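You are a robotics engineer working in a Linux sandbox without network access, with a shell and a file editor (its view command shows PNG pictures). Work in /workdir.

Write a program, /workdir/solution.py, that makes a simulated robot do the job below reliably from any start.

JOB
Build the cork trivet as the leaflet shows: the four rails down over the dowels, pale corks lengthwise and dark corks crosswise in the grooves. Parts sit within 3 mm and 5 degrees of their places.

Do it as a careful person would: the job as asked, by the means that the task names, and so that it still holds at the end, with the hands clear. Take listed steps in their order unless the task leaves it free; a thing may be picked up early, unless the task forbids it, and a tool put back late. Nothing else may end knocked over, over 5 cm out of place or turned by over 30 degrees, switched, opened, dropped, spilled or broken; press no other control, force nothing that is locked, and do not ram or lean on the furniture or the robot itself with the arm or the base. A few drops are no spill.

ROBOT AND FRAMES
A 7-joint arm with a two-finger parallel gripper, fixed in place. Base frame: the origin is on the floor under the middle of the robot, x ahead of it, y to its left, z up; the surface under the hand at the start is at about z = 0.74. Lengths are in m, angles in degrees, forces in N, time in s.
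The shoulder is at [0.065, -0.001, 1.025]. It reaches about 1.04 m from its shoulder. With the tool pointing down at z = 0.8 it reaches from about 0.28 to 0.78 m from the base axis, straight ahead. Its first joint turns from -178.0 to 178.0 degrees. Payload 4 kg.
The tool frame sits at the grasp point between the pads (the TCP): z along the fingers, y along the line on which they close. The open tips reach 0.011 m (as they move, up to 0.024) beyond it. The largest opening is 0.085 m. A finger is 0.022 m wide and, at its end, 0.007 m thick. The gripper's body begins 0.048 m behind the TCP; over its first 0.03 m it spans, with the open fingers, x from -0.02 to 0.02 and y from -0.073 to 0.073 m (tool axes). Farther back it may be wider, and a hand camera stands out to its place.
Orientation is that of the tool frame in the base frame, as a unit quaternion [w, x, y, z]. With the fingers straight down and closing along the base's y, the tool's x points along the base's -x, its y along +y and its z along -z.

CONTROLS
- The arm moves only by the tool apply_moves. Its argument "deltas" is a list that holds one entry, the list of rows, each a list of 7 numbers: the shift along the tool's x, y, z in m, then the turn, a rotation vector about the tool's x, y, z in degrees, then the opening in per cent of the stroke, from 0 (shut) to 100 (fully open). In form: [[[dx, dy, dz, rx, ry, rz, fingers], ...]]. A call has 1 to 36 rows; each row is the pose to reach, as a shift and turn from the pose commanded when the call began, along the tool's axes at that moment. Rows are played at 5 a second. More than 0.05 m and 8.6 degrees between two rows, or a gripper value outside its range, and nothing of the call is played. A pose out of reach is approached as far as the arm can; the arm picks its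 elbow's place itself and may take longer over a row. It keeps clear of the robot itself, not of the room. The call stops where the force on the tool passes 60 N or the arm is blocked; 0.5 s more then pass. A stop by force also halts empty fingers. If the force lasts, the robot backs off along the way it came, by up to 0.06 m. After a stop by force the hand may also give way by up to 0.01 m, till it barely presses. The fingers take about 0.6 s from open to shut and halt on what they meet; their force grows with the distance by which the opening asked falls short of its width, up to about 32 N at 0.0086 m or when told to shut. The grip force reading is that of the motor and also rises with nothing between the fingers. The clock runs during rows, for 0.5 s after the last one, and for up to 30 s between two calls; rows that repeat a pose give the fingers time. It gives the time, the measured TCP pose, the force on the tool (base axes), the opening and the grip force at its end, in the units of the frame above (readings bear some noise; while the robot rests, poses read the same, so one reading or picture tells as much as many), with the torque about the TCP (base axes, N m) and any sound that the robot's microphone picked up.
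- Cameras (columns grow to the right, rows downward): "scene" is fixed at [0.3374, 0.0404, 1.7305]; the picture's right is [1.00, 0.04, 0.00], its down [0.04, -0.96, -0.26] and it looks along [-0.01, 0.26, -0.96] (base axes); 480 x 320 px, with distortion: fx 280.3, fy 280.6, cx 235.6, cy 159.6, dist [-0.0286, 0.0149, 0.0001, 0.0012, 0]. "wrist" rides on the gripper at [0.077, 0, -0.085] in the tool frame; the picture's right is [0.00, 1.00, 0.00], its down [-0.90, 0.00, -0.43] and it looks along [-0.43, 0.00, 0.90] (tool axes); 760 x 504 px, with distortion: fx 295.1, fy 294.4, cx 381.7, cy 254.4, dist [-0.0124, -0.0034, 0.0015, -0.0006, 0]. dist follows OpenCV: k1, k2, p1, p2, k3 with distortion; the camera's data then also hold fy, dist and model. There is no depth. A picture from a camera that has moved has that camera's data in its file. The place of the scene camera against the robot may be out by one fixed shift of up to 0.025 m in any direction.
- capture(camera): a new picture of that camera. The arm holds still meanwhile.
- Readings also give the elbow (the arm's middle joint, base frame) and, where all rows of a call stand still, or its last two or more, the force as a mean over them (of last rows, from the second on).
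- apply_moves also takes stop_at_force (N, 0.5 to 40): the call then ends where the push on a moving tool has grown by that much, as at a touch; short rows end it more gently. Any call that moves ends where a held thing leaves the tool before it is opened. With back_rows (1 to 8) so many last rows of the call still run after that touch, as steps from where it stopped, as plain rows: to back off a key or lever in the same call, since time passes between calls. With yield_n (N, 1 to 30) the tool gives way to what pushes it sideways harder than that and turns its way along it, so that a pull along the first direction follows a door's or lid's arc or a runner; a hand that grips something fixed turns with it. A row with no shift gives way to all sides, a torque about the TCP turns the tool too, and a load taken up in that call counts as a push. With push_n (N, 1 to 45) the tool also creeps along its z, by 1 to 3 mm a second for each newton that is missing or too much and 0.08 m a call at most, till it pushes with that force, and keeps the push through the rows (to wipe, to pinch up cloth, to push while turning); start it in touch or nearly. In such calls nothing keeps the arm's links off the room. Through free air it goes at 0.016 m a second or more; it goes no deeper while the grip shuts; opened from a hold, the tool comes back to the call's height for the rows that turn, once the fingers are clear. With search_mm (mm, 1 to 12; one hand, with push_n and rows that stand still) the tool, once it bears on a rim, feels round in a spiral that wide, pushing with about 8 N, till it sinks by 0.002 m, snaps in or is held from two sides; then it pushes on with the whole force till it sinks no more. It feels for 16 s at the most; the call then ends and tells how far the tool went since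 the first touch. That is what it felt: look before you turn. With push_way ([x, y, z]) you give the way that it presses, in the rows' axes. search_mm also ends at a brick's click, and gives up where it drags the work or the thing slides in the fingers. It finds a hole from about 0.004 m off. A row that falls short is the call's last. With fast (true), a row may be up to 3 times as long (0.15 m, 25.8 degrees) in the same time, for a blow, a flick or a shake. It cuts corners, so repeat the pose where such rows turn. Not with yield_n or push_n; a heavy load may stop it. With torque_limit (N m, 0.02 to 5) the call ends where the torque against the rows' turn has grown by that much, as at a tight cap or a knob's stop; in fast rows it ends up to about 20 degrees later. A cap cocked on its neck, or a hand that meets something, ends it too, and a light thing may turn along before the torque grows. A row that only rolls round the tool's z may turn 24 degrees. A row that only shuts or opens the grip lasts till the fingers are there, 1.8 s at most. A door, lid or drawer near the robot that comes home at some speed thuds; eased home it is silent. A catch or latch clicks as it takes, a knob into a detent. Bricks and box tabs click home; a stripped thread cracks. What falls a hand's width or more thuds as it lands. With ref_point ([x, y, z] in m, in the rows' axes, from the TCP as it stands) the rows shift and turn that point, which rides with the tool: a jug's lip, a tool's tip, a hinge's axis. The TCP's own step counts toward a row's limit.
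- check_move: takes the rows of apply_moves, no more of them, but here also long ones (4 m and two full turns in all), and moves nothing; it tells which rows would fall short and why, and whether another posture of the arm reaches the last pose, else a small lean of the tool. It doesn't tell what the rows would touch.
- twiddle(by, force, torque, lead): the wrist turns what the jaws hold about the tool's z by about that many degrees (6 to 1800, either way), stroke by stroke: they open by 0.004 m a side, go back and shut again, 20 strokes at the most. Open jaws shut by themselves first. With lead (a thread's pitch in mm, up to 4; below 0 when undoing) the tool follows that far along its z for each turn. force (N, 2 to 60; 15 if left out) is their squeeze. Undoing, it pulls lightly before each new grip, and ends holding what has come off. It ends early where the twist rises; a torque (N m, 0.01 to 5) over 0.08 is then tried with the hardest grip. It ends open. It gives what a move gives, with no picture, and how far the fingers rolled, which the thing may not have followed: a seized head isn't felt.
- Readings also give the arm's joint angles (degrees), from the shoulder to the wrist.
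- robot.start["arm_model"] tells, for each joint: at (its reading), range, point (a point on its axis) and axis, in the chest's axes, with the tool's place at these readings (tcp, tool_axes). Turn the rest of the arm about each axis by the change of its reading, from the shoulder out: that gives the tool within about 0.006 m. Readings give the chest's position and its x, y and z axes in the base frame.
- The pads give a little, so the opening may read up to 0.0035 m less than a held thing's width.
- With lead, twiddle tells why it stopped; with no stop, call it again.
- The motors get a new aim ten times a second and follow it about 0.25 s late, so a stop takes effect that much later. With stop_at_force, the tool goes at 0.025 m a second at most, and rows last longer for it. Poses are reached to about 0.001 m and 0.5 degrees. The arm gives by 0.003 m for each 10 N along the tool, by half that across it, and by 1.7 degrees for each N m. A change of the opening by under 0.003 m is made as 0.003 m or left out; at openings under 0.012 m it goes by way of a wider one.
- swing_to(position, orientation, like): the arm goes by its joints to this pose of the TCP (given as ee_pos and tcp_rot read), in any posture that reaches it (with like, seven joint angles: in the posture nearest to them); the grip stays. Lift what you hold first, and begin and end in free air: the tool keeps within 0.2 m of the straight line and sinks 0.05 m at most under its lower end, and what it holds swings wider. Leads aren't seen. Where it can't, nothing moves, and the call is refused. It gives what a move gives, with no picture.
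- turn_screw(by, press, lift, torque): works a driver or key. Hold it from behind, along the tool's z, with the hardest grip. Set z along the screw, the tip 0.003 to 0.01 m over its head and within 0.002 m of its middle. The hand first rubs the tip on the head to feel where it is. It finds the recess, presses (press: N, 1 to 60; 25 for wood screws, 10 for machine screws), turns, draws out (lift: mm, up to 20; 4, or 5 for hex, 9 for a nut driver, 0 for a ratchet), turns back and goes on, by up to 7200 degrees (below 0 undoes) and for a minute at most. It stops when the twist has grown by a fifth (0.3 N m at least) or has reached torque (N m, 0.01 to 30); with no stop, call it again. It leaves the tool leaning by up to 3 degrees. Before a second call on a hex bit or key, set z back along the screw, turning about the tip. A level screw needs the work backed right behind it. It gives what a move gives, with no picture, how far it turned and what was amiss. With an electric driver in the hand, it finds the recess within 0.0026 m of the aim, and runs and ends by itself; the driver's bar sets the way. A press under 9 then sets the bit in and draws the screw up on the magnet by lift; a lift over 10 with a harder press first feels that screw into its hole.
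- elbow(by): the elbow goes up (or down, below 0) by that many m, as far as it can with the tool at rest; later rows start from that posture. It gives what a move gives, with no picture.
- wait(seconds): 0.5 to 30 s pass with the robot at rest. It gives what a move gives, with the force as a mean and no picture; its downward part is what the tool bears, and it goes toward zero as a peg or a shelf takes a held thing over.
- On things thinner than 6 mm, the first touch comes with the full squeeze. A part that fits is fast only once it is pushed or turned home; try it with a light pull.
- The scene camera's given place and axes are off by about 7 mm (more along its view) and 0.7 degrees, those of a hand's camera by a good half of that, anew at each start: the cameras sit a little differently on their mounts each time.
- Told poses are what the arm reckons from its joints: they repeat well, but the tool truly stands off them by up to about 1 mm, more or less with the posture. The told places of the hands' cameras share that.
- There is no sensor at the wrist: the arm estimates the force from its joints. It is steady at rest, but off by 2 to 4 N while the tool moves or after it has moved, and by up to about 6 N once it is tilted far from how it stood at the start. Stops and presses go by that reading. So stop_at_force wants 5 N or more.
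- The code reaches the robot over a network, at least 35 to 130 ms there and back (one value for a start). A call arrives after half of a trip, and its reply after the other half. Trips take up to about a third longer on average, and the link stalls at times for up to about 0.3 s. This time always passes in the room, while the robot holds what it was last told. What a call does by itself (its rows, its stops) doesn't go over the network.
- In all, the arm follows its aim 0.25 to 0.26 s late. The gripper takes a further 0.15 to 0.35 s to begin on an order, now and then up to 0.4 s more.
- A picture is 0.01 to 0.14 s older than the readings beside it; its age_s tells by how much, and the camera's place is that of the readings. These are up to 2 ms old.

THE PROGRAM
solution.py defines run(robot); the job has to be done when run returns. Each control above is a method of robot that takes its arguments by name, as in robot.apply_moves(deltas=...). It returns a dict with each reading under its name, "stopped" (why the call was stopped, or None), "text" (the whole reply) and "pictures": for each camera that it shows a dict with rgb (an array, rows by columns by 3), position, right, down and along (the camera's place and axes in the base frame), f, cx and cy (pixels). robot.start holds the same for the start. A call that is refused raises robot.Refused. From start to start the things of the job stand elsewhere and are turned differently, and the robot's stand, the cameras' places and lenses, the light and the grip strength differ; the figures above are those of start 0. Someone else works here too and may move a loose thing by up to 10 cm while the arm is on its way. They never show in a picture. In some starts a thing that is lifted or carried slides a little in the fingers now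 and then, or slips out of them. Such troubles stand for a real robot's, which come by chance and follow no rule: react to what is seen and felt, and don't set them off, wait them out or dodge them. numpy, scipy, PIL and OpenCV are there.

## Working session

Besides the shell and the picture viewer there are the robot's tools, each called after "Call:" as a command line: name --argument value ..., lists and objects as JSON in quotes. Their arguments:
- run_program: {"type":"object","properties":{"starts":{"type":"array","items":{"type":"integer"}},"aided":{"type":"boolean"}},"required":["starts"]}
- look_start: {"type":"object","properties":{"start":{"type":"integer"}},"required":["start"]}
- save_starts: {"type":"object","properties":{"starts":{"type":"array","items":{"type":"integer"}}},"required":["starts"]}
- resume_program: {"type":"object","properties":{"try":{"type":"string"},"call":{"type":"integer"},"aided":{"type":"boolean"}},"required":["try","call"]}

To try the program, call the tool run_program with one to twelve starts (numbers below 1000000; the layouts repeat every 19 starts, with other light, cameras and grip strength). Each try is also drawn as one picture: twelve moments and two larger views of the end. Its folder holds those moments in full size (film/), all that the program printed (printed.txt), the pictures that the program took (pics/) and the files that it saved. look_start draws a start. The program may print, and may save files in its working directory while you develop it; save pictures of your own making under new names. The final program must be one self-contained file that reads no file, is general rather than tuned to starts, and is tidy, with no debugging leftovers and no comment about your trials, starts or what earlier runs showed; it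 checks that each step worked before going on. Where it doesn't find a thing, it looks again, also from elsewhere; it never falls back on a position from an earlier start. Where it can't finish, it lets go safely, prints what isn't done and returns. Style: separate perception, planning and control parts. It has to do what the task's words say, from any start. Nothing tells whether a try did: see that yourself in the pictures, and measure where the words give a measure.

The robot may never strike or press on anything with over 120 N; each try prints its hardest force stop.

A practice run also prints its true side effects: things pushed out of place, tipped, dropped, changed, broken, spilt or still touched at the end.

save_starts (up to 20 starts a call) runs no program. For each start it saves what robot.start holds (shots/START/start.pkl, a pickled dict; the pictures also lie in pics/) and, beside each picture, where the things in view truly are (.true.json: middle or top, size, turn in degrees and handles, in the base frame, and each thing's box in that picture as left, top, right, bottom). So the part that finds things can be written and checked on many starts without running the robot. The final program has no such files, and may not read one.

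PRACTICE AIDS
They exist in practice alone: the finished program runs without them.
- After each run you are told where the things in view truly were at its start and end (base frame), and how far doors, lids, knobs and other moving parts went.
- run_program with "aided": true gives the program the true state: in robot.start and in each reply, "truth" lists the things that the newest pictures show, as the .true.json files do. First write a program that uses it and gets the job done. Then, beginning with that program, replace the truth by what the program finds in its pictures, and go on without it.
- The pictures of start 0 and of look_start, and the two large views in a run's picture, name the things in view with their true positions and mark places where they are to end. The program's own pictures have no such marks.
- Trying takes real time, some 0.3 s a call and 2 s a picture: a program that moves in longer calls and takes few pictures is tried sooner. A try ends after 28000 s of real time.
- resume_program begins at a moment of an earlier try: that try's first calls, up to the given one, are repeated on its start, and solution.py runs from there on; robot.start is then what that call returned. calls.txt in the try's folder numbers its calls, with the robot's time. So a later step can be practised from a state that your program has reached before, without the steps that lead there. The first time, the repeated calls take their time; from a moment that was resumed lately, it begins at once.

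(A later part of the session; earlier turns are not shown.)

```bash
cd /workdir && cat src/50_job.py
```

```text
# ======================================================================================
# The job
# ======================================================================================

PATIENCE = 30                    # steps that may pass without a further part being seated
BOARD_ROUGHLY = [0.01, 0.01, 0.01, 1, 1, 3]            # sigmas, before the camera is calibrated
BOARD_ON_TABLE = [0.01, 0.01, 0.0005, 0.1, 0.1, 3]
MOUNT_ERRORS = (0.0, 0.012, -0.012, 0.024, -0.024, 0.036, -0.036)      # tried along the camera's view
CALIBRATION_VIEWS = [            # twist, pitch, distance, shift to the side
    (100, -15, 0.27, 0), (60, 0, 0.21, 0.07), (20, -28, 0.2, -0.07),
    (-20, 0, 0.21, 0.07), (-60, 0, 0.21, -0.07), (-100, -25, 0.2, 0)]


class Job:
    def __init__(self, robot):
        self.arm, self.scene = Arm(robot), Scene()
        self.sweeps, self.calibrated, self.stale = 0, False, True
        self.tidy_board = None
        self.failed_grasps, self.failed_rests = [], []

    def run(self):
        most, idle = 0, 0
        while not self.is_done() and idle < PATIENCE:
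            try:
                self.step()
            except Trouble as trouble:
                print(f"Trouble: {trouble}.")
                self.stale = True
                with contextlib.suppress(Trouble):
                    self.arm.rise_to(TABLE_Z + 0.08)
            seated = len(self.scene.seated)
            most, idle = max(most, seated), 0 if seated > most else idle + 1
        self.finish()

    def is_done(self):
        return len(self.scene.seated) == len(SEATS) and not self.stale

    def step(self):
        grasp = self.arm.grasp
        if grasp and grasp.final and grasp.shape is self.scene.next_shape() and not self.stale:
            self.assemble()
        elif grasp:
            self.set_down()
        elif self.stale:
            self.take_stock()
        else:
            self.fetch()

    def finish(self):
        arm = self.arm
        with contextlib.suppress(Trouble):
            if arm.grasp:
                arm.feel(arm.pose.shifted(UP * (TABLE_Z - arm.pose.p[2])))
                arm.release(arm.grasp.width + RELEASE)
            arm.rise_to(TABLE_Z + 0.12)
        left = [f"{len(seats)} x {shape.name}" for shape in PARTS if (seats := self.scene.open_seats(shape))]
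        print("The trivet is built." if self.is_done() else f"Not done: {', '.join(left) or 'the last check'}.")

    # ---- Looking

    def sweep(self):
        """Pictures of all that is in reach."""
        arm, poses = self.arm, plan_sweep(self.sweeps)
        if azimuth(arm.pose.p) < 0:
            poses.reverse()
        self.sweeps += 1
        arm.order = MAX_OPENING
        if self.scene.table is None:
            arm.rise_to(poses[0].p[2])
            arm.swing(poses[0])
        views = []
        for pose in poses:
            arm.travel(pose, self.scene)
            views.append(arm.look())
        if arm.gains is None:
            arm.gains = View.balance([view.picture for view in views])
        return self.amended(views)

    def amended(self, views):
        return [view.amended(self.arm.mount, self.arm.gains) for view in views]

    def plan_of(self, views, height, cell):
        """A sweep's pictures, laid onto the plane at a height over the table."""
        return TopView(views, Pose((0.3, 0, TABLE_Z + height)), (0.7, 1.0), cell, self.scene.tall())

    def find_furniture(self, views):
        scene = self.scene
        leaflet, scene.leaflet = scene.leaflet, None
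        top = self.plan_of(views, 0.0, 0.004)
        table = find_table(top)
        scene.leaflet = table is not None and find_leaflet(top, table) or leaflet
        if table is None:
            raise Trouble("the table is not in sight")
        scene.table = table

    def take_stock(self):
        """Finds the table, the leaflet, the board and all parts anew."""
        scene, views = self.scene, self.sweep()
        self.find_furniture(views)
        places = board_places(self.plan_of(views, RIB_TOP, 0.004), scene.table)
        if places:
            yaw = scene.board.yaw if scene.board else 0.0
            scene.board = Pose.flat(places[0].p, yaw + wrap(places[0].yaw - yaw, 180))
        elif scene.board is None:
            raise Trouble("the board is not in sight")
        if not self.calibrated:
            self.calibrate()
            views = self.amended(views)
            self.find_furniture(views)
        top = self.plan_of(views, 0.014, 0.0025)
        where = top.within(scene.table, 0.02) & ~top.within(scene.board.out(BOARD.corners))
        scene.loose = []
        found = find_parts(views, top, where, [shape for shape in PARTS if scene.open_seats(shape)])
        for part in sorted(found, key=lambda part: failures_at(part, self.failed_grasps) // 2):
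            if scene.missing(part.shape) > 0 and not scene.on_board(part):
                scene.loose.append(part)
        scene.grid = self.plan_of(views, 0.0, 0.004)
        scene.room = find_room(scene.grid, scene.loose)
        self.inspect()
        self.stale = False

    def calibrate(self):
        """Finds how the camera sits on the hand, by looking at the board from all round."""
        arm, scene = self.arm, self.scene
        fits, heading = [], azimuth(scene.board.p) + 180
        for twist, pitch, distance, aside in CALIBRATION_VIEWS:
            target = scene.board.p + aside * direction(heading + twist + 90)
            pose = plan_view(target, distance, scene, [heading + twist], pitch)
            if pose is None:
                continue
            arm.travel(pose, scene)
            view = arm.look()
            mounts = [arm.mount] if fits else [Pose((0, 0, ahead)) for ahead in MOUNT_ERRORS]
            fit = find_board([view.amended(mount, arm.gains) for mount in mounts], scene.board, scene.table, BOARD_ROUGHLY)
            arm.raise_elbow()
            if fit and fit.support > 0.65:
                fits.append(fit)
                arm.mount, scene.board, miss = calibrate(fits, fit.pose)
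                if miss > 0.9:
                    raise Trouble("the views of the board do not agree")
        if len(fits) < 4:
            raise Trouble("the board was not seen well enough to calibrate the camera")
        self.calibrated = True

    def sight_board(self, view):
        """Measures the board where it was last seen; False if it is not there."""
        fit = fit_board(view, self.scene.board, BOARD_ON_TABLE, 0.003, self.scene.seated, self.arm.held())
        if fit.support > 0.55:
            self.scene.board = Pose.flat((*fit.pose.p[:2], TABLE_Z), fit.pose.yaw)
        return fit.support > 0.55

    def view_board(self, headings=(90, 270)):
        """A picture from right over the board, which is sought round about if it has been moved."""
        arm, scene = self.arm, self.scene
        for _ in range(3):
            pose = plan_view(scene.board.p, 0.22, scene, [scene.board.yaw + heading for heading in headings])
            pose = pose or plan_view(scene.board.p, 0.22, scene)
            if pose is None:
                break
            arm.travel(pose, scene)
            view, aimed_at = arm.look(), scene.board
            if not self.sight_board(view):
                fit = find_board([view], scene.board, scene.table, BOARD_ON_TABLE, scene.seated, arm.held())
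                if fit is None or fit.support < 0.45:
                    break
                scene.board = Pose.flat((*fit.pose.p[:2], TABLE_Z), fit.pose.yaw)
            if is_near(scene.board, aimed_at):
                return view
        raise Trouble("the board is not where it was seen")

    def side_view(self, point, distance):
        """A list with a further picture of a point, from another side; empty if there is no such view."""
        heading = bearing(-self.arm.pose.R[:, 0])
        pose = plan_view(point, distance, self.scene, [heading + 60, heading - 60], 10)
        if pose is None:
            return []
        self.arm.travel(pose, self.scene)
        return [self.arm.look()]

    def inspect(self):
        """Looks the trivet over: for missing parts that lie astray on it, and that each seated part is in its place."""
        arm, scene = self.arm, self.scene
        arm.order = MAX_OPENING
        view = self.view_board()
        top, seated = board_top(view, scene.board), [scene.placed(seat) for seat in scene.seated]
        sought = [shape for shape in PARTS if self.stale and scene.missing(shape) > 0]
        if sought:
            views, where = [view] + self.side_view(scene.board.p, 0.24), unexplained(top, self.tidy_board, seated)
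            for shape in sought:
                strays = find_strays(views, top, where, shape, seated + scene.loose)
                strays += [place for place in map(scene.placed, scene.open_seats(shape))
                           if is_seated(view, place, scene.things())
                           and not place.is_explained(strays + scene.loose, view.camera.p)]
                scene.loose += strays[:scene.missing(shape)]

        def doubted(view, seats):
            return [seat for seat in seats if is_seated(view, scene.placed(seat), scene.things(but=seat)) is False]

        amiss = doubted(view, scene.seated)
        amiss = amiss and doubted(self.view_board((0, 180)), amiss)
        arm.raise_elbow()
        if amiss:
            scene.seated = [seat for seat in scene.seated if seat not in amiss]
            raise Trouble(f"a {amiss[0].shape.name} is not seen in its place")
        if not any(scene.missing(shape) > 0 for shape in sought) and not any(map(scene.on_board, scene.loose)):
            self.tidy_board = top

    def sight_part(self, part):
        """Measures a loose part from where the hand is, and from the side too unless it plainly lies as was thought."""
        views = [self.arm.look()]
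        fit = fit_level(views, part)
        in_full = views[0].sees(part.holes()).all() if part.shape in RAILS else fit.support > 0.9
        as_thought = fit.support > 0.8 and is_near(fit.pose, part.pose, 3) and fit.pose.p[2] < TABLE_Z + 0.02
        if not (in_full and as_thought) or self.scene.on_board(part):
            views += self.side_view(part.pose.p, 0.2)
            fit = max(fit_level(views, part), fit_propped(views, part), key=lambda fit: fit.support)
        if fit.support < 0.5 or has_colour(views[0], Thing(part.shape, fit.pose)) is False:
            raise Trouble(f"the {part.shape.name} is not where it was seen")
        part.pose = fit.pose

    def sight_hold(self, view):
        """Measures how the part lies in the fingers; False if it cannot be made out."""
        grasp = self.arm.grasp
        pose = fit_held(view, grasp.shape, view.tool @ grasp.hold)
        if pose:
            grasp.hold = view.tool.inverse() @ pose
        return pose is not None

    # ---- Handling

    def fetch(self):
        """Takes up the next part, after a close look."""
        arm, scene = self.arm, self.scene
        part = choose_part(scene, self.failed_grasps)
        if part is None:
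            raise Trouble(f"no {scene.next_shape().name} is in sight")
        if self.settle(part):
            return
        grasp = plan_grasp(part, scene.obstacles(but=part), self.failed_grasps)
        hover = grasp.hand.shifted(UP * HOVER) if grasp else plan_view(part.pose.p, 0.2, scene)
        self.failed_grasps.append(grasp.hand if grasp else part.pose)
        if hover is None:
            raise Trouble(f"the {part.shape.name} is out of reach")
        arm.order = grasp.opening if grasp else MAX_OPENING
        arm.travel(hover, scene)
        self.sight_part(part)
        self.failed_grasps.pop()
        if not self.settle(part):
            self.pick(part)

    def settle(self, part):
        """Presses home a loose part that has fallen into one of its seats; False if it has not."""
        scene = self.scene
        seat = next((seat for seat in scene.open_seats(part.shape) if part.lies_in(scene.placed(seat))), None)
        if seat is None:
            return False
        if part.shape in CORKS and abs(part.pose.R[2, 0]) > 0.1:
            self.push_off_rib(part)
        if not self.press_home(seat):
            return False
        scene.loose.remove(part)
        self.inspect()
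        return True

    def push_off_rib(self, cork):
        """Pushes a cork that rests on a rib by one end along its groove, so that it drops in."""
        arm, push = self.arm, plan_push(cork, self.scene)
        if push:
            start, end = push
            arm.grip(0.0)
            arm.travel(start.shifted(UP * 0.025), self.scene)
            if arm.feel(start) < 0.003:
                arm.feel(end, way=unit(end.p - start.p))
            arm.rise(0.025)

    def pick(self, part):
        arm, scene = self.arm, self.scene
        grasp = plan_grasp(part, scene.obstacles(but=part), self.failed_grasps)
        self.failed_grasps.append(grasp.hand if grasp else part.pose)
        if grasp is None:
            raise Trouble(f"there is no way to take the {part.shape.name}")
        arm.order = grasp.opening
        arm.travel(grasp.hand.nudged((0, 0, -0.03, 0, 0, 0)), scene)
        if arm.feel(grasp.hand, way=grasp.hand.R[:, 2]) > 0.003:
            raise Trouble(f"the fingers met something on the way to the {part.shape.name}")
        held = abs(arm.grip(0.0) - grasp.width) < 0.004
        if held and grasp.final and part.shape in RAILS:
            held = fit_held(arm.look(), part.shape, part.pose) is not None
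        if not held:
            arm.release(grasp.opening)
            raise Trouble(f"the fingers did not close on the {part.shape.name} as planned")
        self.failed_grasps.pop()
        scene.loose.remove(part)
        arm.grasp = grasp
        arm.rise(0.03)

    def set_down(self):
        """Lays the held part on bare table; a rail that is not right way up is tipped onto its next face."""
        arm, scene, grasp = self.arm, self.scene, self.arm.grasp
        hand = plan_rest(grasp, arm.pose, scene, self.failed_rests)
        if hand is None:
            self.failed_rests.clear()
            raise Trouble(f"there is no room to set the {grasp.shape.name} down")
        self.failed_rests.append((hand @ grasp.hold).p)
        arm.travel(hand.shifted(UP * 0.03), scene)
        if arm.feel(hand) > 0.008:
            raise Trouble("something lies where the part was to be set down")
        self.failed_rests.pop()
        lying = arm.pose @ grasp.hold
        arm.release(grasp.width + RELEASE)
        arm.move(arm.pose.nudged((0, 0, -0.03, 0, 0, 0)), 0.01)
        middle = lying.p - np.sign(grasp.roll_over) * RAIL_SIDE / 2 * direction(lying.yaw + 90)
        scene.loose.append(Thing(grasp.shape, Pose.flat((*middle[:2], TABLE_Z + grasp.shape.width / 2), lying.yaw)))

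    def assemble(self):
        """Puts the held part into the farthest of its seats, presses it home and checks the trivet."""
        arm, scene = self.arm, self.scene
        seat = max(scene.open_seats(arm.grasp.shape),
                   key=lambda seat: np.linalg.norm(scene.placed(seat).pose.p - arm.pose.p))
        if not any(self.insert(seat) for _ in range(4)):
            raise Trouble(f"the {seat.shape.name} does not go into its seat")
        arm.release(arm.grasp.width + RELEASE)
        arm.rise(0.025)
        if not self.press_home(seat):
            raise Trouble(f"the {seat.shape.name} is not felt in its seat")
        self.inspect()

    def insert(self, seat):
        """Lowers the held part as far into its seat as the fingers can follow; False if it did not go in."""
        arm, scene, grasp = self.arm, self.scene, self.arm.grasp
        is_rail, flip = seat.shape in RAILS, plan_flip(seat, grasp, scene)
        if flip is None:
            raise Trouble(f"the seat of the {seat.shape.name} is out of reach")

        def hand_at(height, outward=0.0):
            shift = UP * height + outward * unit(scene.board.R @ (seat.pose.p * (1, 1, 0)))
            return (scene.placed(seat).pose @ Pose.flat((0, 0, 0), flip) @ grasp.hold.inverse()).shifted(shift)

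        arm.travel(hand_at(0.028, 0.022 if is_rail else 0.0), scene)
        view = arm.look()
        square = self.sight_hold(view) and abs(grasp.hold.R[2, 0]) < math.sin(math.radians(4))
        if is_rail and not square:
            raise Trouble(f"the {seat.shape.name} is not seen square in the fingers")
        if not self.sight_board(view):
            self.view_board()
            return False
        if is_rail:
            arm.move(hand_at(0.026))
        goal = just_clear(hand_at(0.0), hand_skin(grasp.width, grasp.width + RELEASE), scene.obstacles())
        left = arm.feel(goal)
        if is_rail and 0.0015 < left < 0.008:
            left = arm.wiggle(goal, scene.placed(seat).pose.R[:, 0])
        shallow = goal.p[2] - hand_at(0.0).p[2] > 0.0065       # then a cork that meets a rib falls only just short
        went_in = left < (0.0015 if shallow else 0.003)
        if went_in and is_rail:
            view = arm.look()
            went_in = (self.sight_hold(view) and self.sight_board(view)
                       and on_dowels(view.tool @ grasp.hold, scene.placed(seat)))
        if not went_in:
            arm.rise(0.025)
        return went_in

    def press_home(self, seat):
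        """Presses on a part with shut fingers, harder if it is tight; True once its top is felt at the right height."""
        arm, scene = self.arm, self.scene
        top = scene.placed(seat).pose.p + UP * seat.shape.width / 2
        home = hand_pose(top + UP * tip_reach(0.0), bearing(-arm.pose.R[:, 0]))
        arm.grip(0.0)
        if not is_near(arm.pose.shifted(UP * (home.p[2] - arm.pose.p[2])), home):
            arm.travel(home.shifted(UP * 0.025), scene)
        for force in (10.0, 25.0):
            depth = 0.003 + 0.0004 * force
            height = arm.feel(home.shifted(-UP * depth), force) - depth
            arm.rise(0.012)
            if not 0.002 < height < 0.009:
                break
        if abs(height) <= 0.002:
            scene.seated.append(seat)
        return abs(height) <= 0.002


def run(robot):
    Job(robot).run()
```

```bash
cd /workdir && cat src/30_planning.py
```

```text
# ======================================================================================
# Planning
# ======================================================================================

UPPER_ARM, FOREARM, WRIST_TO_TCP = 0.4208, 0.3143, 0.3095
WRIST_RANGE = (0.255, 0.718)     # of its distance from the shoulder
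FINGERS_DOWN = np.diag([-1.0, 1.0, -1.0])
HOVER = 0.08                     # how far over its grasp a part is looked at
RELEASE = 0.007                  # how far the fingers open beyond a part's width to let it go
ROLL_OVER = 52.0                 # a rail that is let go at this roll, its edge on the table, falls onto its next face


@dataclass
class Scene:
    """What is known of the table."""
    table: np.ndarray = None
    leaflet: Thing = None
    board: Pose = None
    seated: list = field(default_factory=list)
    loose: list = field(default_factory=list)
    grid: TopView = None
    room: np.ndarray = None     # for each cell of the grid, how far the bare table reaches round it

    def placed(self, seat):
        return Thing(seat.shape, self.board @ seat.pose)

    def open_seats(self, shape):
        return [seat for seat in SEATS if seat.shape is shape and seat not in self.seated]

    def next_shape(self):
        return next((shape for shape in PARTS if self.open_seats(shape)), None)

    def missing(self, shape):
        """How many parts of a shape are neither seated nor known to lie loose."""
        return len(self.open_seats(shape)) - sum(part.shape is shape for part in self.loose)

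    def on_board(self, part):
        above = self.board.into(part.skin)
        return bool((np.abs(above[:, :2]) < np.array(PLATE_HALF) - 0.002).all(1).any())

    def tall(self):
        return [self.leaflet] if self.leaflet else []

    def leaflet_gap(self, points):
        return self.leaflet.distance(points).min() if self.leaflet else math.inf

    def things(self, but=None):
        """The board and all parts, but for one seat or loose part."""
        return ([Thing(BOARD, self.board)] + [self.placed(seat) for seat in self.seated if seat is not but]
                + [part for part in self.loose if part is not but])

    def obstacles(self, but=None):
        return self.tall() + [Thing(DOWELS, self.board)] + self.things(but)


def azimuth(point):
    return bearing(np.asarray(point) - SHOULDER)


def hand_pose(point, heading, pitch=0.0, roll=0.0):
    """Fingers down, the camera looking along `heading`; pitch swings the tips that way, roll to its left."""
    return Pose(point, turn((0, 0, heading)) @ turn((0, -pitch, 0)) @ turn((roll, 0, 0)) @ FINGERS_DOWN)


def lean_of(pose):
    """The rotation vector that takes fingers from straight down to where they point."""
    axis = np.cross(-UP, pose.R[:, 2])
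    return unit(axis) * math.degrees(math.atan2(np.linalg.norm(axis), -pose.R[2, 2]))


def wrist_of(pose):
    return pose.p - WRIST_TO_TCP * pose.R[:, 2]


def twist_of(pose):
    """About the angle of the last joint: 0 with the camera on the side away from the shoulder."""
    upright = turn(-lean_of(pose)) @ pose.R
    return wrap(bearing(upright[:, 0]) - azimuth(wrist_of(pose)))


def plain_posture(pose):
    """Joint angles with the elbow straight up, near enough to judge a pose and choose a posture by."""
    reach = wrist_of(pose) - SHOULDER
    span = np.clip(np.linalg.norm(reach), *WRIST_RANGE)
    bend = math.degrees(math.acos((span ** 2 - UPPER_ARM ** 2 - FOREARM ** 2) / (2 * UPPER_ARM * FOREARM)))
    lift = math.degrees(math.acos((span ** 2 + UPPER_ARM ** 2 - FOREARM ** 2) / (2 * UPPER_ARM * span)))
    shoulder = math.degrees(math.atan2(np.hypot(*reach[:2]), reach[2])) - lift
    outward = math.degrees(math.atan2(pose.R[:, 2] @ direction(bearing(reach)), -pose.R[2, 2]))
    return [bearing(reach), shoulder, 0.0, bend, 0.0, 180 - shoulder - bend - outward, twist_of(pose)]


def strain(pose):
    """How awkward a hand pose is for the arm; infinite where it is out of reach."""
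    if not WRIST_RANGE[0] < np.linalg.norm(wrist_of(pose) - SHOULDER) < WRIST_RANGE[1]:
        return math.inf
    joints = plain_posture(pose)
    if abs(joints[0]) > 115 or not 6 < joints[5] < 112 or abs(joints[6]) > 172:
        return math.inf
    return (joints[6] / 110) ** 4


@functools.lru_cache(maxsize=32)
def hand_skin(*openings):
    """Points on the hand, in the tool frame, with the fingers at each of the openings."""
    return np.concatenate([box.skin(0.025) for box in HAND_BOXES] + [
        box.skin(0.004 if box.high[2] > tip_reach(opening) - 0.02 else 0.012)
        for opening in openings for box in finger_boxes(opening)])


def clearance(points, obstacles):
    """How near the points come to the table or an obstacle."""
    low = points[points[:, 2] < max(TABLE_Z + 0.09, points[:, 2].min() + 1e-6)]
    return min([points[:, 2].min() - TABLE_Z] + [
        thing.distance(points if thing.shape is LEAFLET else low).min() for thing in obstacles])


def cheapest(options, extra):
    """Of (cost, option) pairs, the option for which cost plus `extra(option)` is least; None if all are infinite."""
    best, least = None, math.inf
    for cost, option in sorted(options, key=lambda pair: pair[0]):
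        if cost >= least:
            break
        cost += extra(option)
        if cost < least:
            best, least = option, cost
    return best


def crowding(gap, least, ample):
    """A cost that is nothing for an ample gap and infinite below the least one."""
    return math.inf if gap < least else 4 * float(ramp(gap, ample, least))


def camera_view(target, distance, heading, pitch=-SIGHT_SLANT, roll=0.0):
    """The hand pose that shows `target` in the part of the picture that the fingers leave free."""
    R = hand_pose((0, 0, 0), heading, pitch, roll).R
    sight = R @ turn((0, -SIGHT_SLANT, 0)) @ UP
    return Pose(np.asarray(target) - distance * sight - R @ CAMERA_AT, R)


def plan_view(target, distance, scene, headings=range(0, 360, 30), pitch=-SIGHT_SLANT):
    """A pose to look at `target` from: at one of the headings and as near to the given pitch as can be."""
    options = []
    for heading, tilt, roll in itertools.product(headings, (0, -14, 14, -28), (0, -14, 14, -28, 28)):
        pose = camera_view(target, distance, heading, pitch + tilt, roll)
        options.append((0.2 * math.hypot(tilt, roll) + strain(pose), pose))
    return cheapest(options, lambda pose: crowding(scene.leaflet_gap(pose.out(hand_skin(MAX_OPENING))), 0.01, 0.03))


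def plan_sweep(number):
    """Poses, high over everything, that show all that is in reach; each sweep has viewpoints of its own."""
    first, radius = ((105, 0.48), (90, 0.56), (97, 0.4))[number % 3]
    targets = [(angle, SHOULDER + radius * direction(angle)) for angle in range(first, -106, -30)]
    return [camera_view((*target[:2], TABLE_Z), 0.46, angle + 270) for angle, target in targets]


def straight_path(start, end):
    return lambda t: start.nudged(t * start.step_to(end))


def arc_path(start, end):
    """Carries the wrist round the shoulder; the hand turns early, the way that its last joint allows."""
    def coordinates(pose):
        wrist = wrist_of(pose) - SHOULDER
        return np.r_[np.hypot(*wrist[:2]), bearing(wrist), pose.p[2], twist_of(pose), lean_of(pose)]

    a, b = coordinates(start), coordinates(end)

    def at(t):
        radius, angle, z, _, *lean = a + t * (b - a)
        twist = a[3] + min(1.0, t / 0.7) * (b[3] - a[3])
        R = turn(lean) @ hand_pose((0, 0, 0), angle + twist + 180).R
        point = SHOULDER + radius * direction(angle) + WRIST_TO_TCP * R[:, 2]
        return Pose((point[0], point[1], z), R)
    return at


def along_path(path, stride):
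    """Poses at most `stride` and a row's turn apart, easing in at the end so that it is met exactly."""
    ts = np.linspace(0, 1, 41)
    poses = [path(t) for t in ts]
    steps = np.array([a.step_to(b) for a, b in zip(poses, poses[1:])])
    cost = np.maximum(np.linalg.norm(steps[:, :3], axis=1) / stride, np.linalg.norm(steps[:, 3:], axis=1) / 7.5)
    spent = np.r_[0, np.cumsum(cost + 1e-9)]
    ease, total = min(0.006 / stride, 0.3), spent[-1]
    if total < 2 * ease:
        return [path(1.0)]
    marks = np.r_[np.linspace(0, total - ease, math.ceil(total - ease) + 1)[1:], total]
    return [path(t) for t in np.interp(marks, spent, ts)]


def plan_route(start, goal, height, skin, scene):
    """Paths up to `height`, over to the goal and down, drawn in toward the robot as far as the leaflet asks."""
    def drawn_in(pose, radius):
        wrist = (wrist_of(pose) - SHOULDER) * (1, 1, 0)
        return pose.shifted(-unit(wrist) * max(0.0, np.linalg.norm(wrist) - radius))

    def gap(pose):
        return scene.leaflet_gap(pose.out(skin))

    rise, over = (pose.shifted(UP * max(0.0, height - pose.p[2])) for pose in (start, goal))
    needed = min(0.02, gap(rise), gap(over)) - 0.002
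    for radius in (1.0, 0.55, 0.48, 0.42, 0.36, 0.3):
        stops = [rise, drawn_in(rise, radius), drawn_in(over, radius), over]
        middle = arc_path(*stops[1:3])
        if all(gap(middle(t)) > needed for t in np.linspace(0, 1, 25)):
            break
    before, after = ([straight_path(a, b) for a, b in zip(poses, poses[1:]) if np.linalg.norm(a.p - b.p) > 5e-4]
                     for poses in ([start] + stops[:2], stops[2:] + [goal]))
    return before + [middle] + after


def upright(part):
    """The roll that turns a part's frame into the like one that points most nearly up, and that frame."""
    up = part.pose.R.T @ UP
    roll = math.degrees(math.atan2(-up[1], up[2]))
    if part.shape in RAILS:
        roll = 90 * round(roll / 90)
    return roll, part.pose.nudged((0, 0, 0, roll, 0, 0))


@dataclass
class Grasp:
    shape: Shape
    hand: Pose
    hold: Pose          # the part's upright frame in the tool frame
    width: float        # of the part between the pads
    opening: float      # on the way down
    final: bool         # whether the part can go to its seat in this grasp
    roll_over: float = 0.0      # the roll at which it is to be set down


def grasp_options(part):
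    """Ways to take a part, with their costs. Leaning ones reach nearer and farther, to fetch it."""
    roll_needed, frame = upright(part)

    def hand(point, heading, pitch, roll, width, rise):
        """The pose in the part's frame with the finger tips `rise` short of its axis."""
        return hand_pose(point, heading, pitch, roll) @ Pose((0, 0, -tip_reach(width) - rise))

    if part.shape in RAILS:
        for heading, shift, pitch, roll, opening in itertools.product(
                (0, 180), (0, 0.02, -0.025, 0.05, -0.05), (0, -18, 18), (0, -8, 8, -16, 16), (0.034, 0.026)):
            square = pitch == roll == 0
            roll_over = np.sign(roll_needed) * ROLL_OVER * square
            point = -direction(heading) * (shift + part.shape.hole_x - 0.5 * (CAMERA_AT[0] + part.shape.hole_x))
            local = hand(point, heading, pitch, roll, RAIL_SIDE, 0.003 if roll_over else 0.001)
            final = square and not roll_needed and 0 <= shift <= 0.02 and part.is_on_table()
            cost = 10 * (not final) + 5 * (not square) + 0.1 * abs(pitch) + 0.15 * abs(roll) + 60 * abs(shift)
            yield cost + 2 * (opening < 0.03), Grasp(
                part.shape, frame @ local, local.inverse(), RAIL_SIDE, opening, final, roll_over)
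        return
    for heading, pitch, rise, opening in itertools.product(
            (90, 270), (0, -12, 12, -24, 24, -36, 36), (0.002, 0.005, 0.0075, 0.0095), (0.064, 0.054)):
        local, unpitched = (hand((0, 0, 0), heading, angle, 0, CORK_LENGTH, rise) for angle in (pitch, 0))
        yield 0.1 * abs(pitch) + 900 * (rise - 0.002) + 2 * (opening < 0.06), Grasp(
            part.shape, frame @ local, unpitched.inverse(), CORK_LENGTH, opening, True)
    spins = range(-180, 180, 30) if abs(frame.R[2, 0]) > 0.9 else (0, -15, 15)
    for heading, pitch, spin, opening in itertools.product((0, 180), range(-52, 53, 13), spins, (0.044, 0.032)):
        local = hand((0, 0, 0), heading, pitch, 0, 2 * CORK_RADIUS, -0.004)
        pose = frame.nudged((0, 0, 0, spin, 0, 0)) @ local
        yield 10 + 0.1 * np.linalg.norm(lean_of(pose)) + 0.05 * abs(pitch) + 2 * (opening < 0.04), Grasp(
            part.shape, pose, local.inverse(), 2 * CORK_RADIUS, opening, False)


def is_near(pose, other, angle=8):
    step = pose.step_to(other)
    return np.linalg.norm(step[:3]) < 0.012 and np.linalg.norm(step[3:]) < angle


def plan_grasp(part, obstacles, failed=()):
    """The best grasp that is in reach, clear of the obstacles and unlike those that failed; or None."""
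    def difficulty(grasp):
        cost = strain(grasp.hand) + strain(grasp.hand.shifted(UP * HOVER))
        if cost == math.inf:
            return cost
        cost += 6 * sum(is_near(grasp.hand, other) for other in failed)
        points = grasp.hand.out(hand_skin(grasp.opening, grasp.width))
        return cost + crowding(clearance(points, obstacles), 0.0002, 0.005)
    return cheapest(grasp_options(part), difficulty)


def failures_at(part, failed):
    return sum(np.linalg.norm((hand.p - part.pose.p)[:2]) < 0.03 for hand in failed)


def choose_part(scene, failed):
    """The part to take next: first what lies astray on the board, then the handiest of the kind that is due."""
    def order(part):
        return np.linalg.norm(part.pose.p - scene.board.p) - 20 * part.pose.p[2] - 2 * scene.on_board(part)

    def difficulty(part):
        return 0.7 * failures_at(part, failed) + (plan_grasp(part, scene.obstacles(but=part), failed) is None)

    return cheapest([(order(part), part) for part in scene.loose
                     if part.shape is scene.next_shape() or scene.on_board(part)], difficulty)


def just_clear(hand, skin, obstacles):
    """The hand pose, raised till the fingers clear the table and the obstacles."""
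    for lift in np.arange(0, 0.02, 0.0005):
        if clearance(hand.out(skin) + UP * lift, obstacles) > 0.001:
            break
    return hand.shifted(UP * lift)


def plan_flip(seat, grasp, scene):
    """Which way round a held part is to go into its seat, as a turn about the vertical; or None."""
    def difficulty(flip):
        hand = scene.placed(seat).pose @ Pose.flat((0, 0, 0.005), flip) @ grasp.hold.inverse()
        return (strain(hand) + strain(hand.shifted(UP * 0.04))
                + crowding(scene.leaflet_gap(hand.out(hand_skin(grasp.width))), 0.0, 0.03))
    return cheapest([(0, 0), (0, 180)], difficulty)


def plan_push(cork, scene):
    """Poses for shut fingers, just over the seated corks: beyond a sloping cork's raised end, and past it; or None."""
    outward = unit(cork.pose.R[:, 0] * cork.pose.R[2, 0] * (1, 1, 0))
    level = TABLE_Z + PLATE_TOP + 2 * CORK_RADIUS + 0.002 + tip_reach(0.0)
    beyond = np.r_[cork.pose.p[:2], level] + outward * (CORK_LENGTH / 2 + PAD_THICK + 0.004)
    hands = [hand_pose(beyond, bearing(outward) + side) for side in (90, -90)]
    start = cheapest([(strain(hand), hand) for hand in hands],
                     lambda hand: crowding(scene.leaflet_gap(hand.out(hand_skin(0.0))), 0.0, 0.03))
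    return start and (start, start.shifted(-outward * 0.01))


def plan_rest(grasp, hand, scene, failed=()):
    """A hand pose that sets the held part down on bare table, where it can be taken for its seat; or None."""
    shape, now = grasp.shape, hand @ grasp.hold
    spots = scene.grid.points[::5, ::5][scene.room[::5, ::5] > 0.03]
    radii = np.linalg.norm((spots - SHOULDER)[:, :2], axis=1)
    spots = [spot for spot in spots[(0.31 < radii) & (radii < 0.62)]
             if all(np.linalg.norm((spot - other)[:2]) > 0.04 for other in failed)]
    obstacles, skin = scene.obstacles(), hand_skin(grasp.width, grasp.width + RELEASE)
    axis = np.linspace(-0.5, 0.5, 9)[:, None] * (shape.length, 0, 0)

    def resting(spot, yaw):
        pose = Pose.flat((*spot[:2], 0), yaw).nudged((0, 0, 0, grasp.roll_over, 0, 0))
        return Thing(shape, pose.shifted(UP * (TABLE_Z + shape.depth(pose.R))))

    def difficulty(place):
        part = resting(*place)
        pose = part.pose @ grasp.hold.inverse()
        cost = crowding(scene.grid.at(scene.room, part.pose.out(axis)).min(), 0.018, 0.05)
        if cost < math.inf:
            cost += strain(pose) + strain(pose.shifted(UP * 0.04))
        if cost < math.inf:
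            points = pose.out(skin)
            cost += crowding(min(thing.distance(part.skin).min() for thing in obstacles), 0.012, 0.04)
            cost += crowding(scene.leaflet_gap(points), 0.015, 0.04)
            cost += 6 * (scene.grid.at(scene.room, points[points[:, 2] < TABLE_Z + 0.032]).min() < 0.006)
            cost += 6 * (min(thing.distance(points[points[:, 2] < TABLE_Z + 0.04]).min() for thing in obstacles) < 0.01)
        return cost

    place = cheapest([(10 * np.linalg.norm((spot - now.p)[:2]) + abs(twist) / 120, (spot, now.yaw + twist))
                      for spot in spots for twist in range(-180, 180, 30)], difficulty)
    if place is None:
        return None
    hand = resting(*place).pose @ grasp.hold.inverse()
    return hand.shifted(-UP * 0.002) if grasp.roll_over else just_clear(hand, skin, [])
```

View /workdir/runs/043_start1038/film.png

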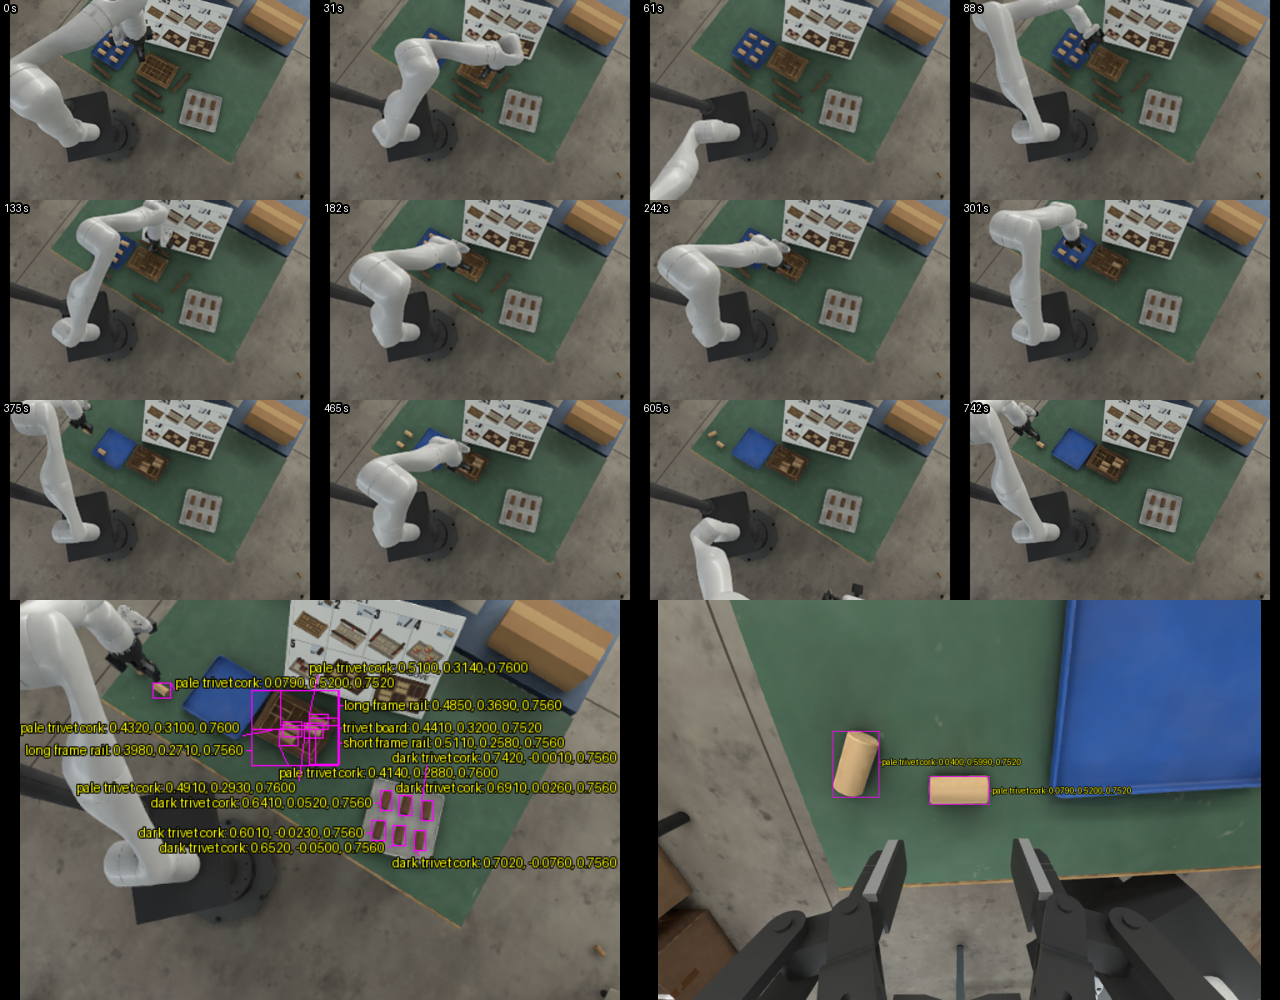

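```bash
cd /workdir && cat dev/replay.py && cat src/10_geometry.py && sed -n 1,200p src/00_head.py
```

```text
"""replay.py PROGRAM RUN : feeds a logged run's replies to a program; peak memory and how far its orders differ from the logged ones"""
import sys,glob,json,pickle,os,resource,time,importlib.util,numpy as np,cv2
spec=importlib.util.spec_from_file_location('prog',sys.argv[1]); M=importlib.util.module_from_spec(spec); sys.modules['prog']=M; sys.dont_write_bytecode=True; spec.loader.exec_module(M)
d='/workdir/runs/'+sys.argv[2]; log=pickle.load(open(d+'/log.pkl','rb'))
caps=[i for i,l in enumerate(log) if l[0]=='capture']
fs=[f[:-5] for f in sorted(glob.glob(d+'/pics/*.json'),key=lambda f:int(os.path.basename(f).split('_')[0])) if not os.path.basename(f).startswith('000') and 'true' not in f]
files=dict(zip(caps[::-1],fs[::-1])); rss=lambda: resource.getrusage(resource.RUSAGE_SELF).ru_maxrss//1024
class Stop(BaseException): pass
class Robot:
    class Refused(Exception): pass
    start=log[0][2]; n=0; worst=np.zeros(2); marks=[]
    def __getattr__(s,name):
        def call(**kw):
            s.n+=1; nm,k,r=log[s.n]
            if not s.marks or rss()>s.marks[-1][1]+15: s.marks.append((s.n,rss()))
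            if nm!=name: raise Stop
            if 'deltas' in kw:
                e=np.abs(np.array(kw['deltas'][0][-1])-k['deltas'][0][-1]); s.worst=np.maximum(s.worst,[e[:3].max()*1e3,e[3:6].max()])
            if isinstance(r,str): raise s.Refused(r)
            r=dict(r)
            if name=='capture':
                p=json.load(open(files[s.n]+'.json')); p.update({k:np.array(p[k]) for k in('position','right','down','along','dist')})
                p['rgb']=cv2.imread(files[s.n]+'.png')[:,:,::-1].copy(); r['pictures']={'wrist':p}
            return r
        return call
R=Robot(); base=rss(); t=time.process_time()
try: M.run(R)
except Stop: print('diverged')
print(sys.argv[2],'calls',R.n,'of',len(log)-1,'worst order diff mm/deg',R.worst.round(3),'| MB base',base,'peak',rss(),R.marks,'cpu %.0fs'%(time.process_time()-t))

# ======================================================================================
# Geometry
# ======================================================================================

UP = np.array([0.0, 0.0, 1.0])
TABLE_Z = 0.74
SHOULDER = np.array([0.06, 0.0, 1.025])

PITCH = 0.0554                   # of the squares that hold two grooves each
RIB = 0.003
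PLATE_HALF = (0.1014, 0.0737)
PLATE_EDGE, PLATE_TOP, RIB_TOP, DOWEL_TOP = 0.0065, 0.008, 0.0185, 0.024
RAIL_SIDE = 0.016
HOLE_RADIUS = 0.0035
CORK_RADIUS, CORK_LENGTH, CORK_CHAMFER = 0.012, 0.049, 0.0004


def unit(v):
    return v / np.maximum(np.linalg.norm(v, axis=-1, keepdims=True), 1e-12)


def wrap(angle, period=360.0):
    return (angle + period / 2) % period - period / 2


def bearing(v):
    return math.degrees(math.atan2(v[1], v[0]))


def direction(angle):
    return np.array([math.cos(math.radians(angle)), math.sin(math.radians(angle)), 0.0])


def turn(rotvec):
    return Rotation.from_rotvec(np.radians(rotvec)).as_matrix()


class Pose:
    """A rigid frame: p is its origin, the columns of R are its axes."""

    def __init__(self, p=(0, 0, 0), R=None):
        self.p = np.array(p, float)
        self.R = np.eye(3) if R is None else np.array(R, float)

    @staticmethod
    def flat(p, yaw):
        return Pose(p, turn((0, 0, yaw)))

    def __matmul__(self, other):
        return Pose(self.R @ other.p + self.p, self.R @ other.R)

    def inverse(self):
        return Pose(-self.R.T @ self.p, self.R.T)

    def out(self, points):
        return np.asarray(points) @ self.R.T + self.p

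    def into(self, points):
        return (np.asarray(points) - self.p) @ self.R

    def shifted(self, by):
        return Pose(self.p + by, self.R)

    def nudged(self, step):
        """Moved along (m) and about (degrees) its own axes."""
        return self @ Pose(step[:3], turn(step[3:]))

    def step_to(self, other):
        local = self.inverse() @ other
        return np.r_[local.p, Rotation.from_matrix(local.R).as_rotvec(degrees=True)]

    @property
    def yaw(self):
        return bearing(self.R[:, 0])


@dataclass
class Edges:
    """Points on edges, the way that each edge runs, and the way off the surface it bounds."""
    points: np.ndarray
    along: np.ndarray
    off: np.ndarray

    def __getitem__(self, keep):
        return Edges(self.points[keep], self.along[keep], self.off[keep])

    def __len__(self):
        return len(self.points)

    def beside(self, eye, by):
        """Points just off the surface, as the edges are seen from `eye`."""
        aside = unit(np.cross(self.points - eye, self.along))
        return self.points + by * aside * np.sign((aside * self.off).sum(1))[:, None]

    @staticmethod
    def line(a, b, off, spacing=0.004, inset=0.002):
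        a, b = np.array(a, float), np.array(b, float)
        length = np.linalg.norm(b - a)
        along = (b - a) / length
        at = np.linspace(inset, length - inset, max(2, int(length / spacing)))
        return Edges(a + at[:, None] * along, np.tile(along, (len(at), 1)),
                     np.tile(np.array(off, float), (len(at), 1)))

    @staticmethod
    def join(parts):
        return Edges(*(np.concatenate([getattr(e, name) for e in parts])
                       for name in ("points", "along", "off")))


class Box:
    def __init__(self, low, high):
        self.low, self.high = np.minimum(low, high), np.maximum(low, high)
        self.corners = np.array(list(itertools.product(*zip(self.low, self.high))))

    def distance(self, points):
        beyond = np.maximum(self.low - points, points - self.high)
        return np.linalg.norm(np.maximum(beyond, 0), axis=-1) + np.minimum(beyond.max(-1), 0)

    def entry(self, eye, rays):
        """How far along each ray it is met; infinite for a miss."""
        rays = np.where(np.abs(rays) < 1e-9, 1e-9, rays)
        a, b = (self.low - eye) / rays, (self.high - eye) / rays
        near, far = np.minimum(a, b).max(-1), np.maximum(a, b).min(-1)
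        return np.where((near < far) & (far > 0), near, np.inf)

    def skin(self, spacing):
        """Points all over its surface."""
        grid = np.stack(np.meshgrid(*(np.linspace(a, b, 1 + math.ceil((b - a) / spacing))
                                      for a, b in zip(self.low, self.high))), -1).reshape(-1, 3)
        return grid[self.distance(grid) > -1e-6]

    def outline(self, eye):
        parts, ends = [], (self.low, self.high)
        for k, side_i, side_j in itertools.product(range(3), (0, 1), (0, 1)):
            i, j = (k + 1) % 3, (k + 2) % 3
            a, b, off = self.low.copy(), self.high.copy(), np.zeros(3)
            a[i] = b[i] = ends[side_i][i]
            a[j] = b[j] = ends[side_j][j]
            off[i], off[j] = 2 * side_i - 1, 2 * side_j - 1
            facing = (eye - a) * off > 0
            if facing[i] != facing[j]:
                short = b[k] - a[k] < 0.02
                parts.append(Edges.line(a, b, unit(off), 0.002 if short else 0.004))
        return Edges.join(parts)


class Cylinder:
    """Centred on the origin, with its axis along x."""

    def __init__(self, radius, length):
        self.radius, self.half = radius, length / 2
        angles = np.linspace(0, 2 * np.pi, 36, endpoint=False)
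        self.spokes = np.c_[0 * angles, np.cos(angles), np.sin(angles)]
        self.corners = np.concatenate(
            [self.spokes * radius + (end, 0, 0) for end in (-self.half, self.half)])

    def distance(self, points):
        beyond = np.stack([np.abs(points[..., 0]) - self.half,
                           np.linalg.norm(points[..., 1:], axis=-1) - self.radius], -1)
        return np.linalg.norm(np.maximum(beyond, 0), axis=-1) + np.minimum(beyond.max(-1), 0)

    def skin(self, spacing):
        stations = np.linspace(-self.half, self.half, 1 + math.ceil(2 * self.half / spacing))
        return np.concatenate([self.spokes[::3] * self.radius + (x, 0, 0) for x in stations])

    def entry(self, eye, rays):
        rays = np.where(np.abs(rays) < 1e-9, 1e-9, rays)
        a, b = (rays[..., 1:] ** 2).sum(-1), rays[..., 1:] @ eye[1:]
        square = b * b - a * (eye[1:] @ eye[1:] - self.radius ** 2)
        root = np.sqrt(np.maximum(square, 0))
        cap_a, cap_b = (-self.half - eye[0]) / rays[..., 0], (self.half - eye[0]) / rays[..., 0]
        near = np.maximum((-b - root) / a, np.minimum(cap_a, cap_b))
        far = np.minimum((-b + root) / a, np.maximum(cap_a, cap_b))
        return np.where((square > 0) & (near < far) & (far > 0), near, np.inf)

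    def outline(self, eye):
        parts, axis = [], np.array([1.0, 0, 0])
        graze = math.acos(min(1.0, self.radius / max(np.linalg.norm(eye[1:]), 1e-9)))
        for angle in math.atan2(eye[2], eye[1]) + np.array([-graze, graze]):
            spoke = np.array([0, math.cos(angle), math.sin(angle)])
            parts.append(Edges.line(spoke * self.radius - axis * self.half,
                                    spoke * self.radius + axis * self.half, spoke, 0.002, 0.003))
        for end in (-1, 1):
            rim = self.spokes * self.radius + end * self.half * axis
            lit = ((eye - rim) * self.spokes).sum(1)
            keep = ((lit > 0) != (end * eye[0] > self.half)) & (np.abs(lit) > 0.3 * np.abs(lit).max())
            parts.append(Edges(rim, np.cross(axis, self.spokes), unit(self.spokes + end * axis))[keep])
        return Edges.join(parts)


class Shape:
    """A kind of thing, made of boxes and cylinders in its own frame (x along it, z up)."""

    def __init__(self, name, material, solids):
        self.name, self.material, self.solids = name, material, solids
        self.corners = np.concatenate([solid.corners for solid in solids])
        self.skin = np.concatenate([solid.skin(0.008) for solid in solids])
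        self.length, self.width = np.ptp(self.corners[:, :2], axis=0)

    def distance(self, points):
        return np.min([solid.distance(points) for solid in self.solids], axis=0)

    def entry(self, eye, rays):
        return np.min([solid.entry(eye, rays) for solid in self.solids], axis=0)

    def depth(self, R):
        """How far it reaches below its middle when it is turned by R."""
        return -(self.corners @ R[2]).min()

    def outline(self, eye):
        edges = Edges.join([solid.outline(eye) for solid in self.solids])
        if len(self.solids) == 1:
            return edges
        return edges[np.isinf(self.entry(eye, edges.beside(eye, 0.0004) - eye))]


def rail_shape(name, half_length, tab_side):
    """A square bar with half-lapped ends; tab_side is -1 for low tabs and 1 for high ones."""
    h = RAIL_SIDE / 2
    body = half_length - RAIL_SIDE
    shape = Shape(name, "rail", [Box((-half_length, -h, 0), (half_length, h, tab_side * h)),
                                 Box((-body, -h, 0), (body, h, -tab_side * h))])
    shape.tab_side, shape.hole_x = tab_side, half_length - h
    return shape


LONG_RAIL = rail_shape("long rail", PLATE_HALF[0], -1)
SHORT_RAIL = rail_shape("short rail", PLATE_HALF[1], 1)
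PALE_CORK = Shape("pale cork", "pale", [Cylinder(CORK_RADIUS, CORK_LENGTH - 2 * CORK_CHAMFER)])
DARK_CORK = Shape("dark cork", "dark", [Cylinder(CORK_RADIUS, CORK_LENGTH - 2 * CORK_CHAMFER)])
RAILS, CORKS = (LONG_RAIL, SHORT_RAIL), (PALE_CORK, DARK_CORK)
PARTS = RAILS + CORKS            # in the leaflet's order

WALL_HALF = (1.5 * PITCH + RIB / 2, PITCH + RIB / 2)
BOARD = Shape("board", "board", [
    Box((-PLATE_HALF[0], -PLATE_HALF[1], 0), (*PLATE_HALF, PLATE_EDGE)),
    Box((-WALL_HALF[0], -WALL_HALF[1], PLATE_EDGE), (*WALL_HALF, RIB_TOP))])
DOWELS = Shape("dowels", "board", [
    Box((x - 0.003, y - 0.003, 0), (x + 0.003, y + 0.003, DOWEL_TOP))
    for x in (-LONG_RAIL.hole_x, LONG_RAIL.hole_x) for y in (-SHORT_RAIL.hole_x, SHORT_RAIL.hole_x)])

LEAFLET_WIDTH, LEAFLET_LEAN = 0.42, 20.0
LEAFLET = Shape("leaflet", "paper", [       # x along its foot, z up its face, with a margin all round
    Box((-LEAFLET_WIDTH / 2 - 0.015, -0.008, -0.01), (LEAFLET_WIDTH / 2 + 0.015, 0.12, 0.295))])


@dataclass(eq=False)
class Thing:
    shape: Shape
    pose: Pose

    def distance(self, points):
        return self.shape.distance(self.pose.into(points))

    def entry(self, eye, rays):
        return self.shape.entry(self.pose.into(eye), rays @ self.pose.R)

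    @property
    def skin(self):
        return self.pose.out(self.shape.skin)

    def is_on_table(self):
        return self.pose.p[2] < TABLE_Z + self.shape.width / 2 + 0.003

    def on_axis(self, stations):
        return self.pose.out(np.asarray(stations)[:, None] * (1, 0, 0))

    def holes(self):
        """The points on a rail's axis at its two holes."""
        return self.on_axis((-self.shape.hole_x, self.shape.hole_x))

    def is_explained(self, others, eye):
        """Whether much of it lies in other parts or, seen from `eye`, right along them: then it is none of its own."""
        core = self.on_axis(np.linspace(-0.5, 0.5, 11) * self.shape.length)
        covered = np.zeros(len(core), bool)
        for other in others:
            covered |= other.distance(core) < 0.003
            if abs(self.pose.R[:, 0] @ other.pose.R[:, 0]) > 0.97:
                seen = other.pose.into(eye + (core - eye) * (other.pose.p[2] - eye[2]) / (core - eye)[:, 2:])
                covered |= (np.abs(seen[:, :2]) < (other.shape.length / 2, other.shape.width / 3)).all(1)
        return covered.mean() > 0.4

    def lies_in(self, place):
        """Whether it is the right part for a place and, seen from above, within 3 mm and 5 degrees of it."""
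        there = place.pose.inverse() @ self.pose
        right_way_up = abs(there.R[2, 0]) < 0.35 if self.shape in CORKS else there.R[2, 2] > 0.97
        return (self.shape is place.shape and right_way_up and np.linalg.norm(there.p[:2]) < 0.003
                and abs(wrap(there.yaw, 180)) < 5)


def trivet_seats():
    """The place of each part in the board's frame, in the leaflet's order."""
    rail_z = PLATE_TOP + RAIL_SIDE / 2
    seats = [Thing(LONG_RAIL, Pose((0, side * SHORT_RAIL.hole_x, rail_z))) for side in (-1, 1)]
    seats += [Thing(SHORT_RAIL, Pose.flat((side * LONG_RAIL.hole_x, 0, rail_z), 90)) for side in (-1, 1)]
    for shape, parity, yaw in ((PALE_CORK, 0, 0), (DARK_CORK, 1, 90)):
        for i, j, side in itertools.product(range(3), range(2), (-1, 1)):
            if (i + j) % 2 == parity:
                square = Pose.flat(((i - 1) * PITCH, (j - 0.5) * PITCH, PLATE_TOP + CORK_RADIUS), yaw)
                seats.append(Thing(shape, square @ Pose((0, side * PITCH / 4, 0))))
    return seats


SEATS = trivet_seats()
GROOVES = [seat for seat in SEATS if seat.shape in CORKS]
GROOVE_HALF = ((PITCH - RIB) / 2, (PITCH / 2 - RIB) / 2)


def rib_edges():
    """The rims of the twelve grooves, where the light rib tops end."""
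    parts, (a, b) = [], GROOVE_HALF
    for groove, side in itertools.product(GROOVES, (-1, 1)):
        rim = Pose((*groove.pose.p[:2], RIB_TOP), groove.pose.R)
        parts.append(Edges.line(*rim.out([(-a, side * b, 0), (a, side * b, 0)]), -side * rim.R[:, 1], 0.007, 0.005))
        parts.append(Edges.line(*rim.out([(side * a, -b, 0), (side * a, b, 0)]), -side * rim.R[:, 0], 0.007, 0.004))
    return Edges.join(parts)


RIB_EDGES = rib_edges()

CAMERA_AT = np.array([0.077, 0.0, -0.085])      # in the tool frame
SIGHT_SLANT = 11.5               # from the tool's z to the middle of the view that the fingers leave free
MAX_OPENING = 0.085
PAD_HALF, PAD_THICK = 0.011, 0.007


def tip_reach(opening):
    """How far the finger tips stand beyond the TCP: they swing out as they close."""
    return 0.024 - 0.057 * (1 - math.sqrt(1 - ((opening / 2 - 0.006) / 0.057) ** 2))


def finger_boxes(opening):
    """Pads and links of both fingers, in the tool frame."""
    tip, y = tip_reach(opening), opening / 2
    return [box for side in (-1, 1) for box in (
        Box((-PAD_HALF, side * y, tip - 0.038), (PAD_HALF, side * (y + PAD_THICK), tip)),
        Box((-0.008, side * y, tip - 0.05), (0.008, side * (y + 0.013), tip - 0.014)),
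        Box((-0.014, side * (y + 0.004), tip - 0.06), (0.014, side * (y + 0.032), tip - 0.036)),
        Box((-0.02, side * min(y + 0.004, 0.012), -0.08), (0.02, side * (0.058 + 0.35 * y), tip - 0.05)))]


PALM = Box((-0.02, -0.045, -0.08), (0.02, 0.045, -0.048))
HAND_BOXES = [PALM,
              Box((-0.06, -0.045, -0.15), (0.045, 0.045, -0.08)),
              Box((0.055, -0.02, -0.125), (0.11, 0.02, -0.072)),
              Box((-0.047, -0.05, -0.31), (0.085, 0.05, -0.13))]
"""Builds the cork trivet in the leaflet's order: long rails, short rails, pale corks, dark corks.

Parts: geometry (frames and the shapes of the kit), perception (model fits in the hand camera's
pictures), planning (reach, clearance, grasps), control (arm moves) and the job itself.
Lengths are in metres, angles in degrees.
"""
import contextlib
import functools
import itertools
import math
from dataclasses import dataclass, field

import cv2
import numpy as np
from scipy.spatial.transform import Rotation
```

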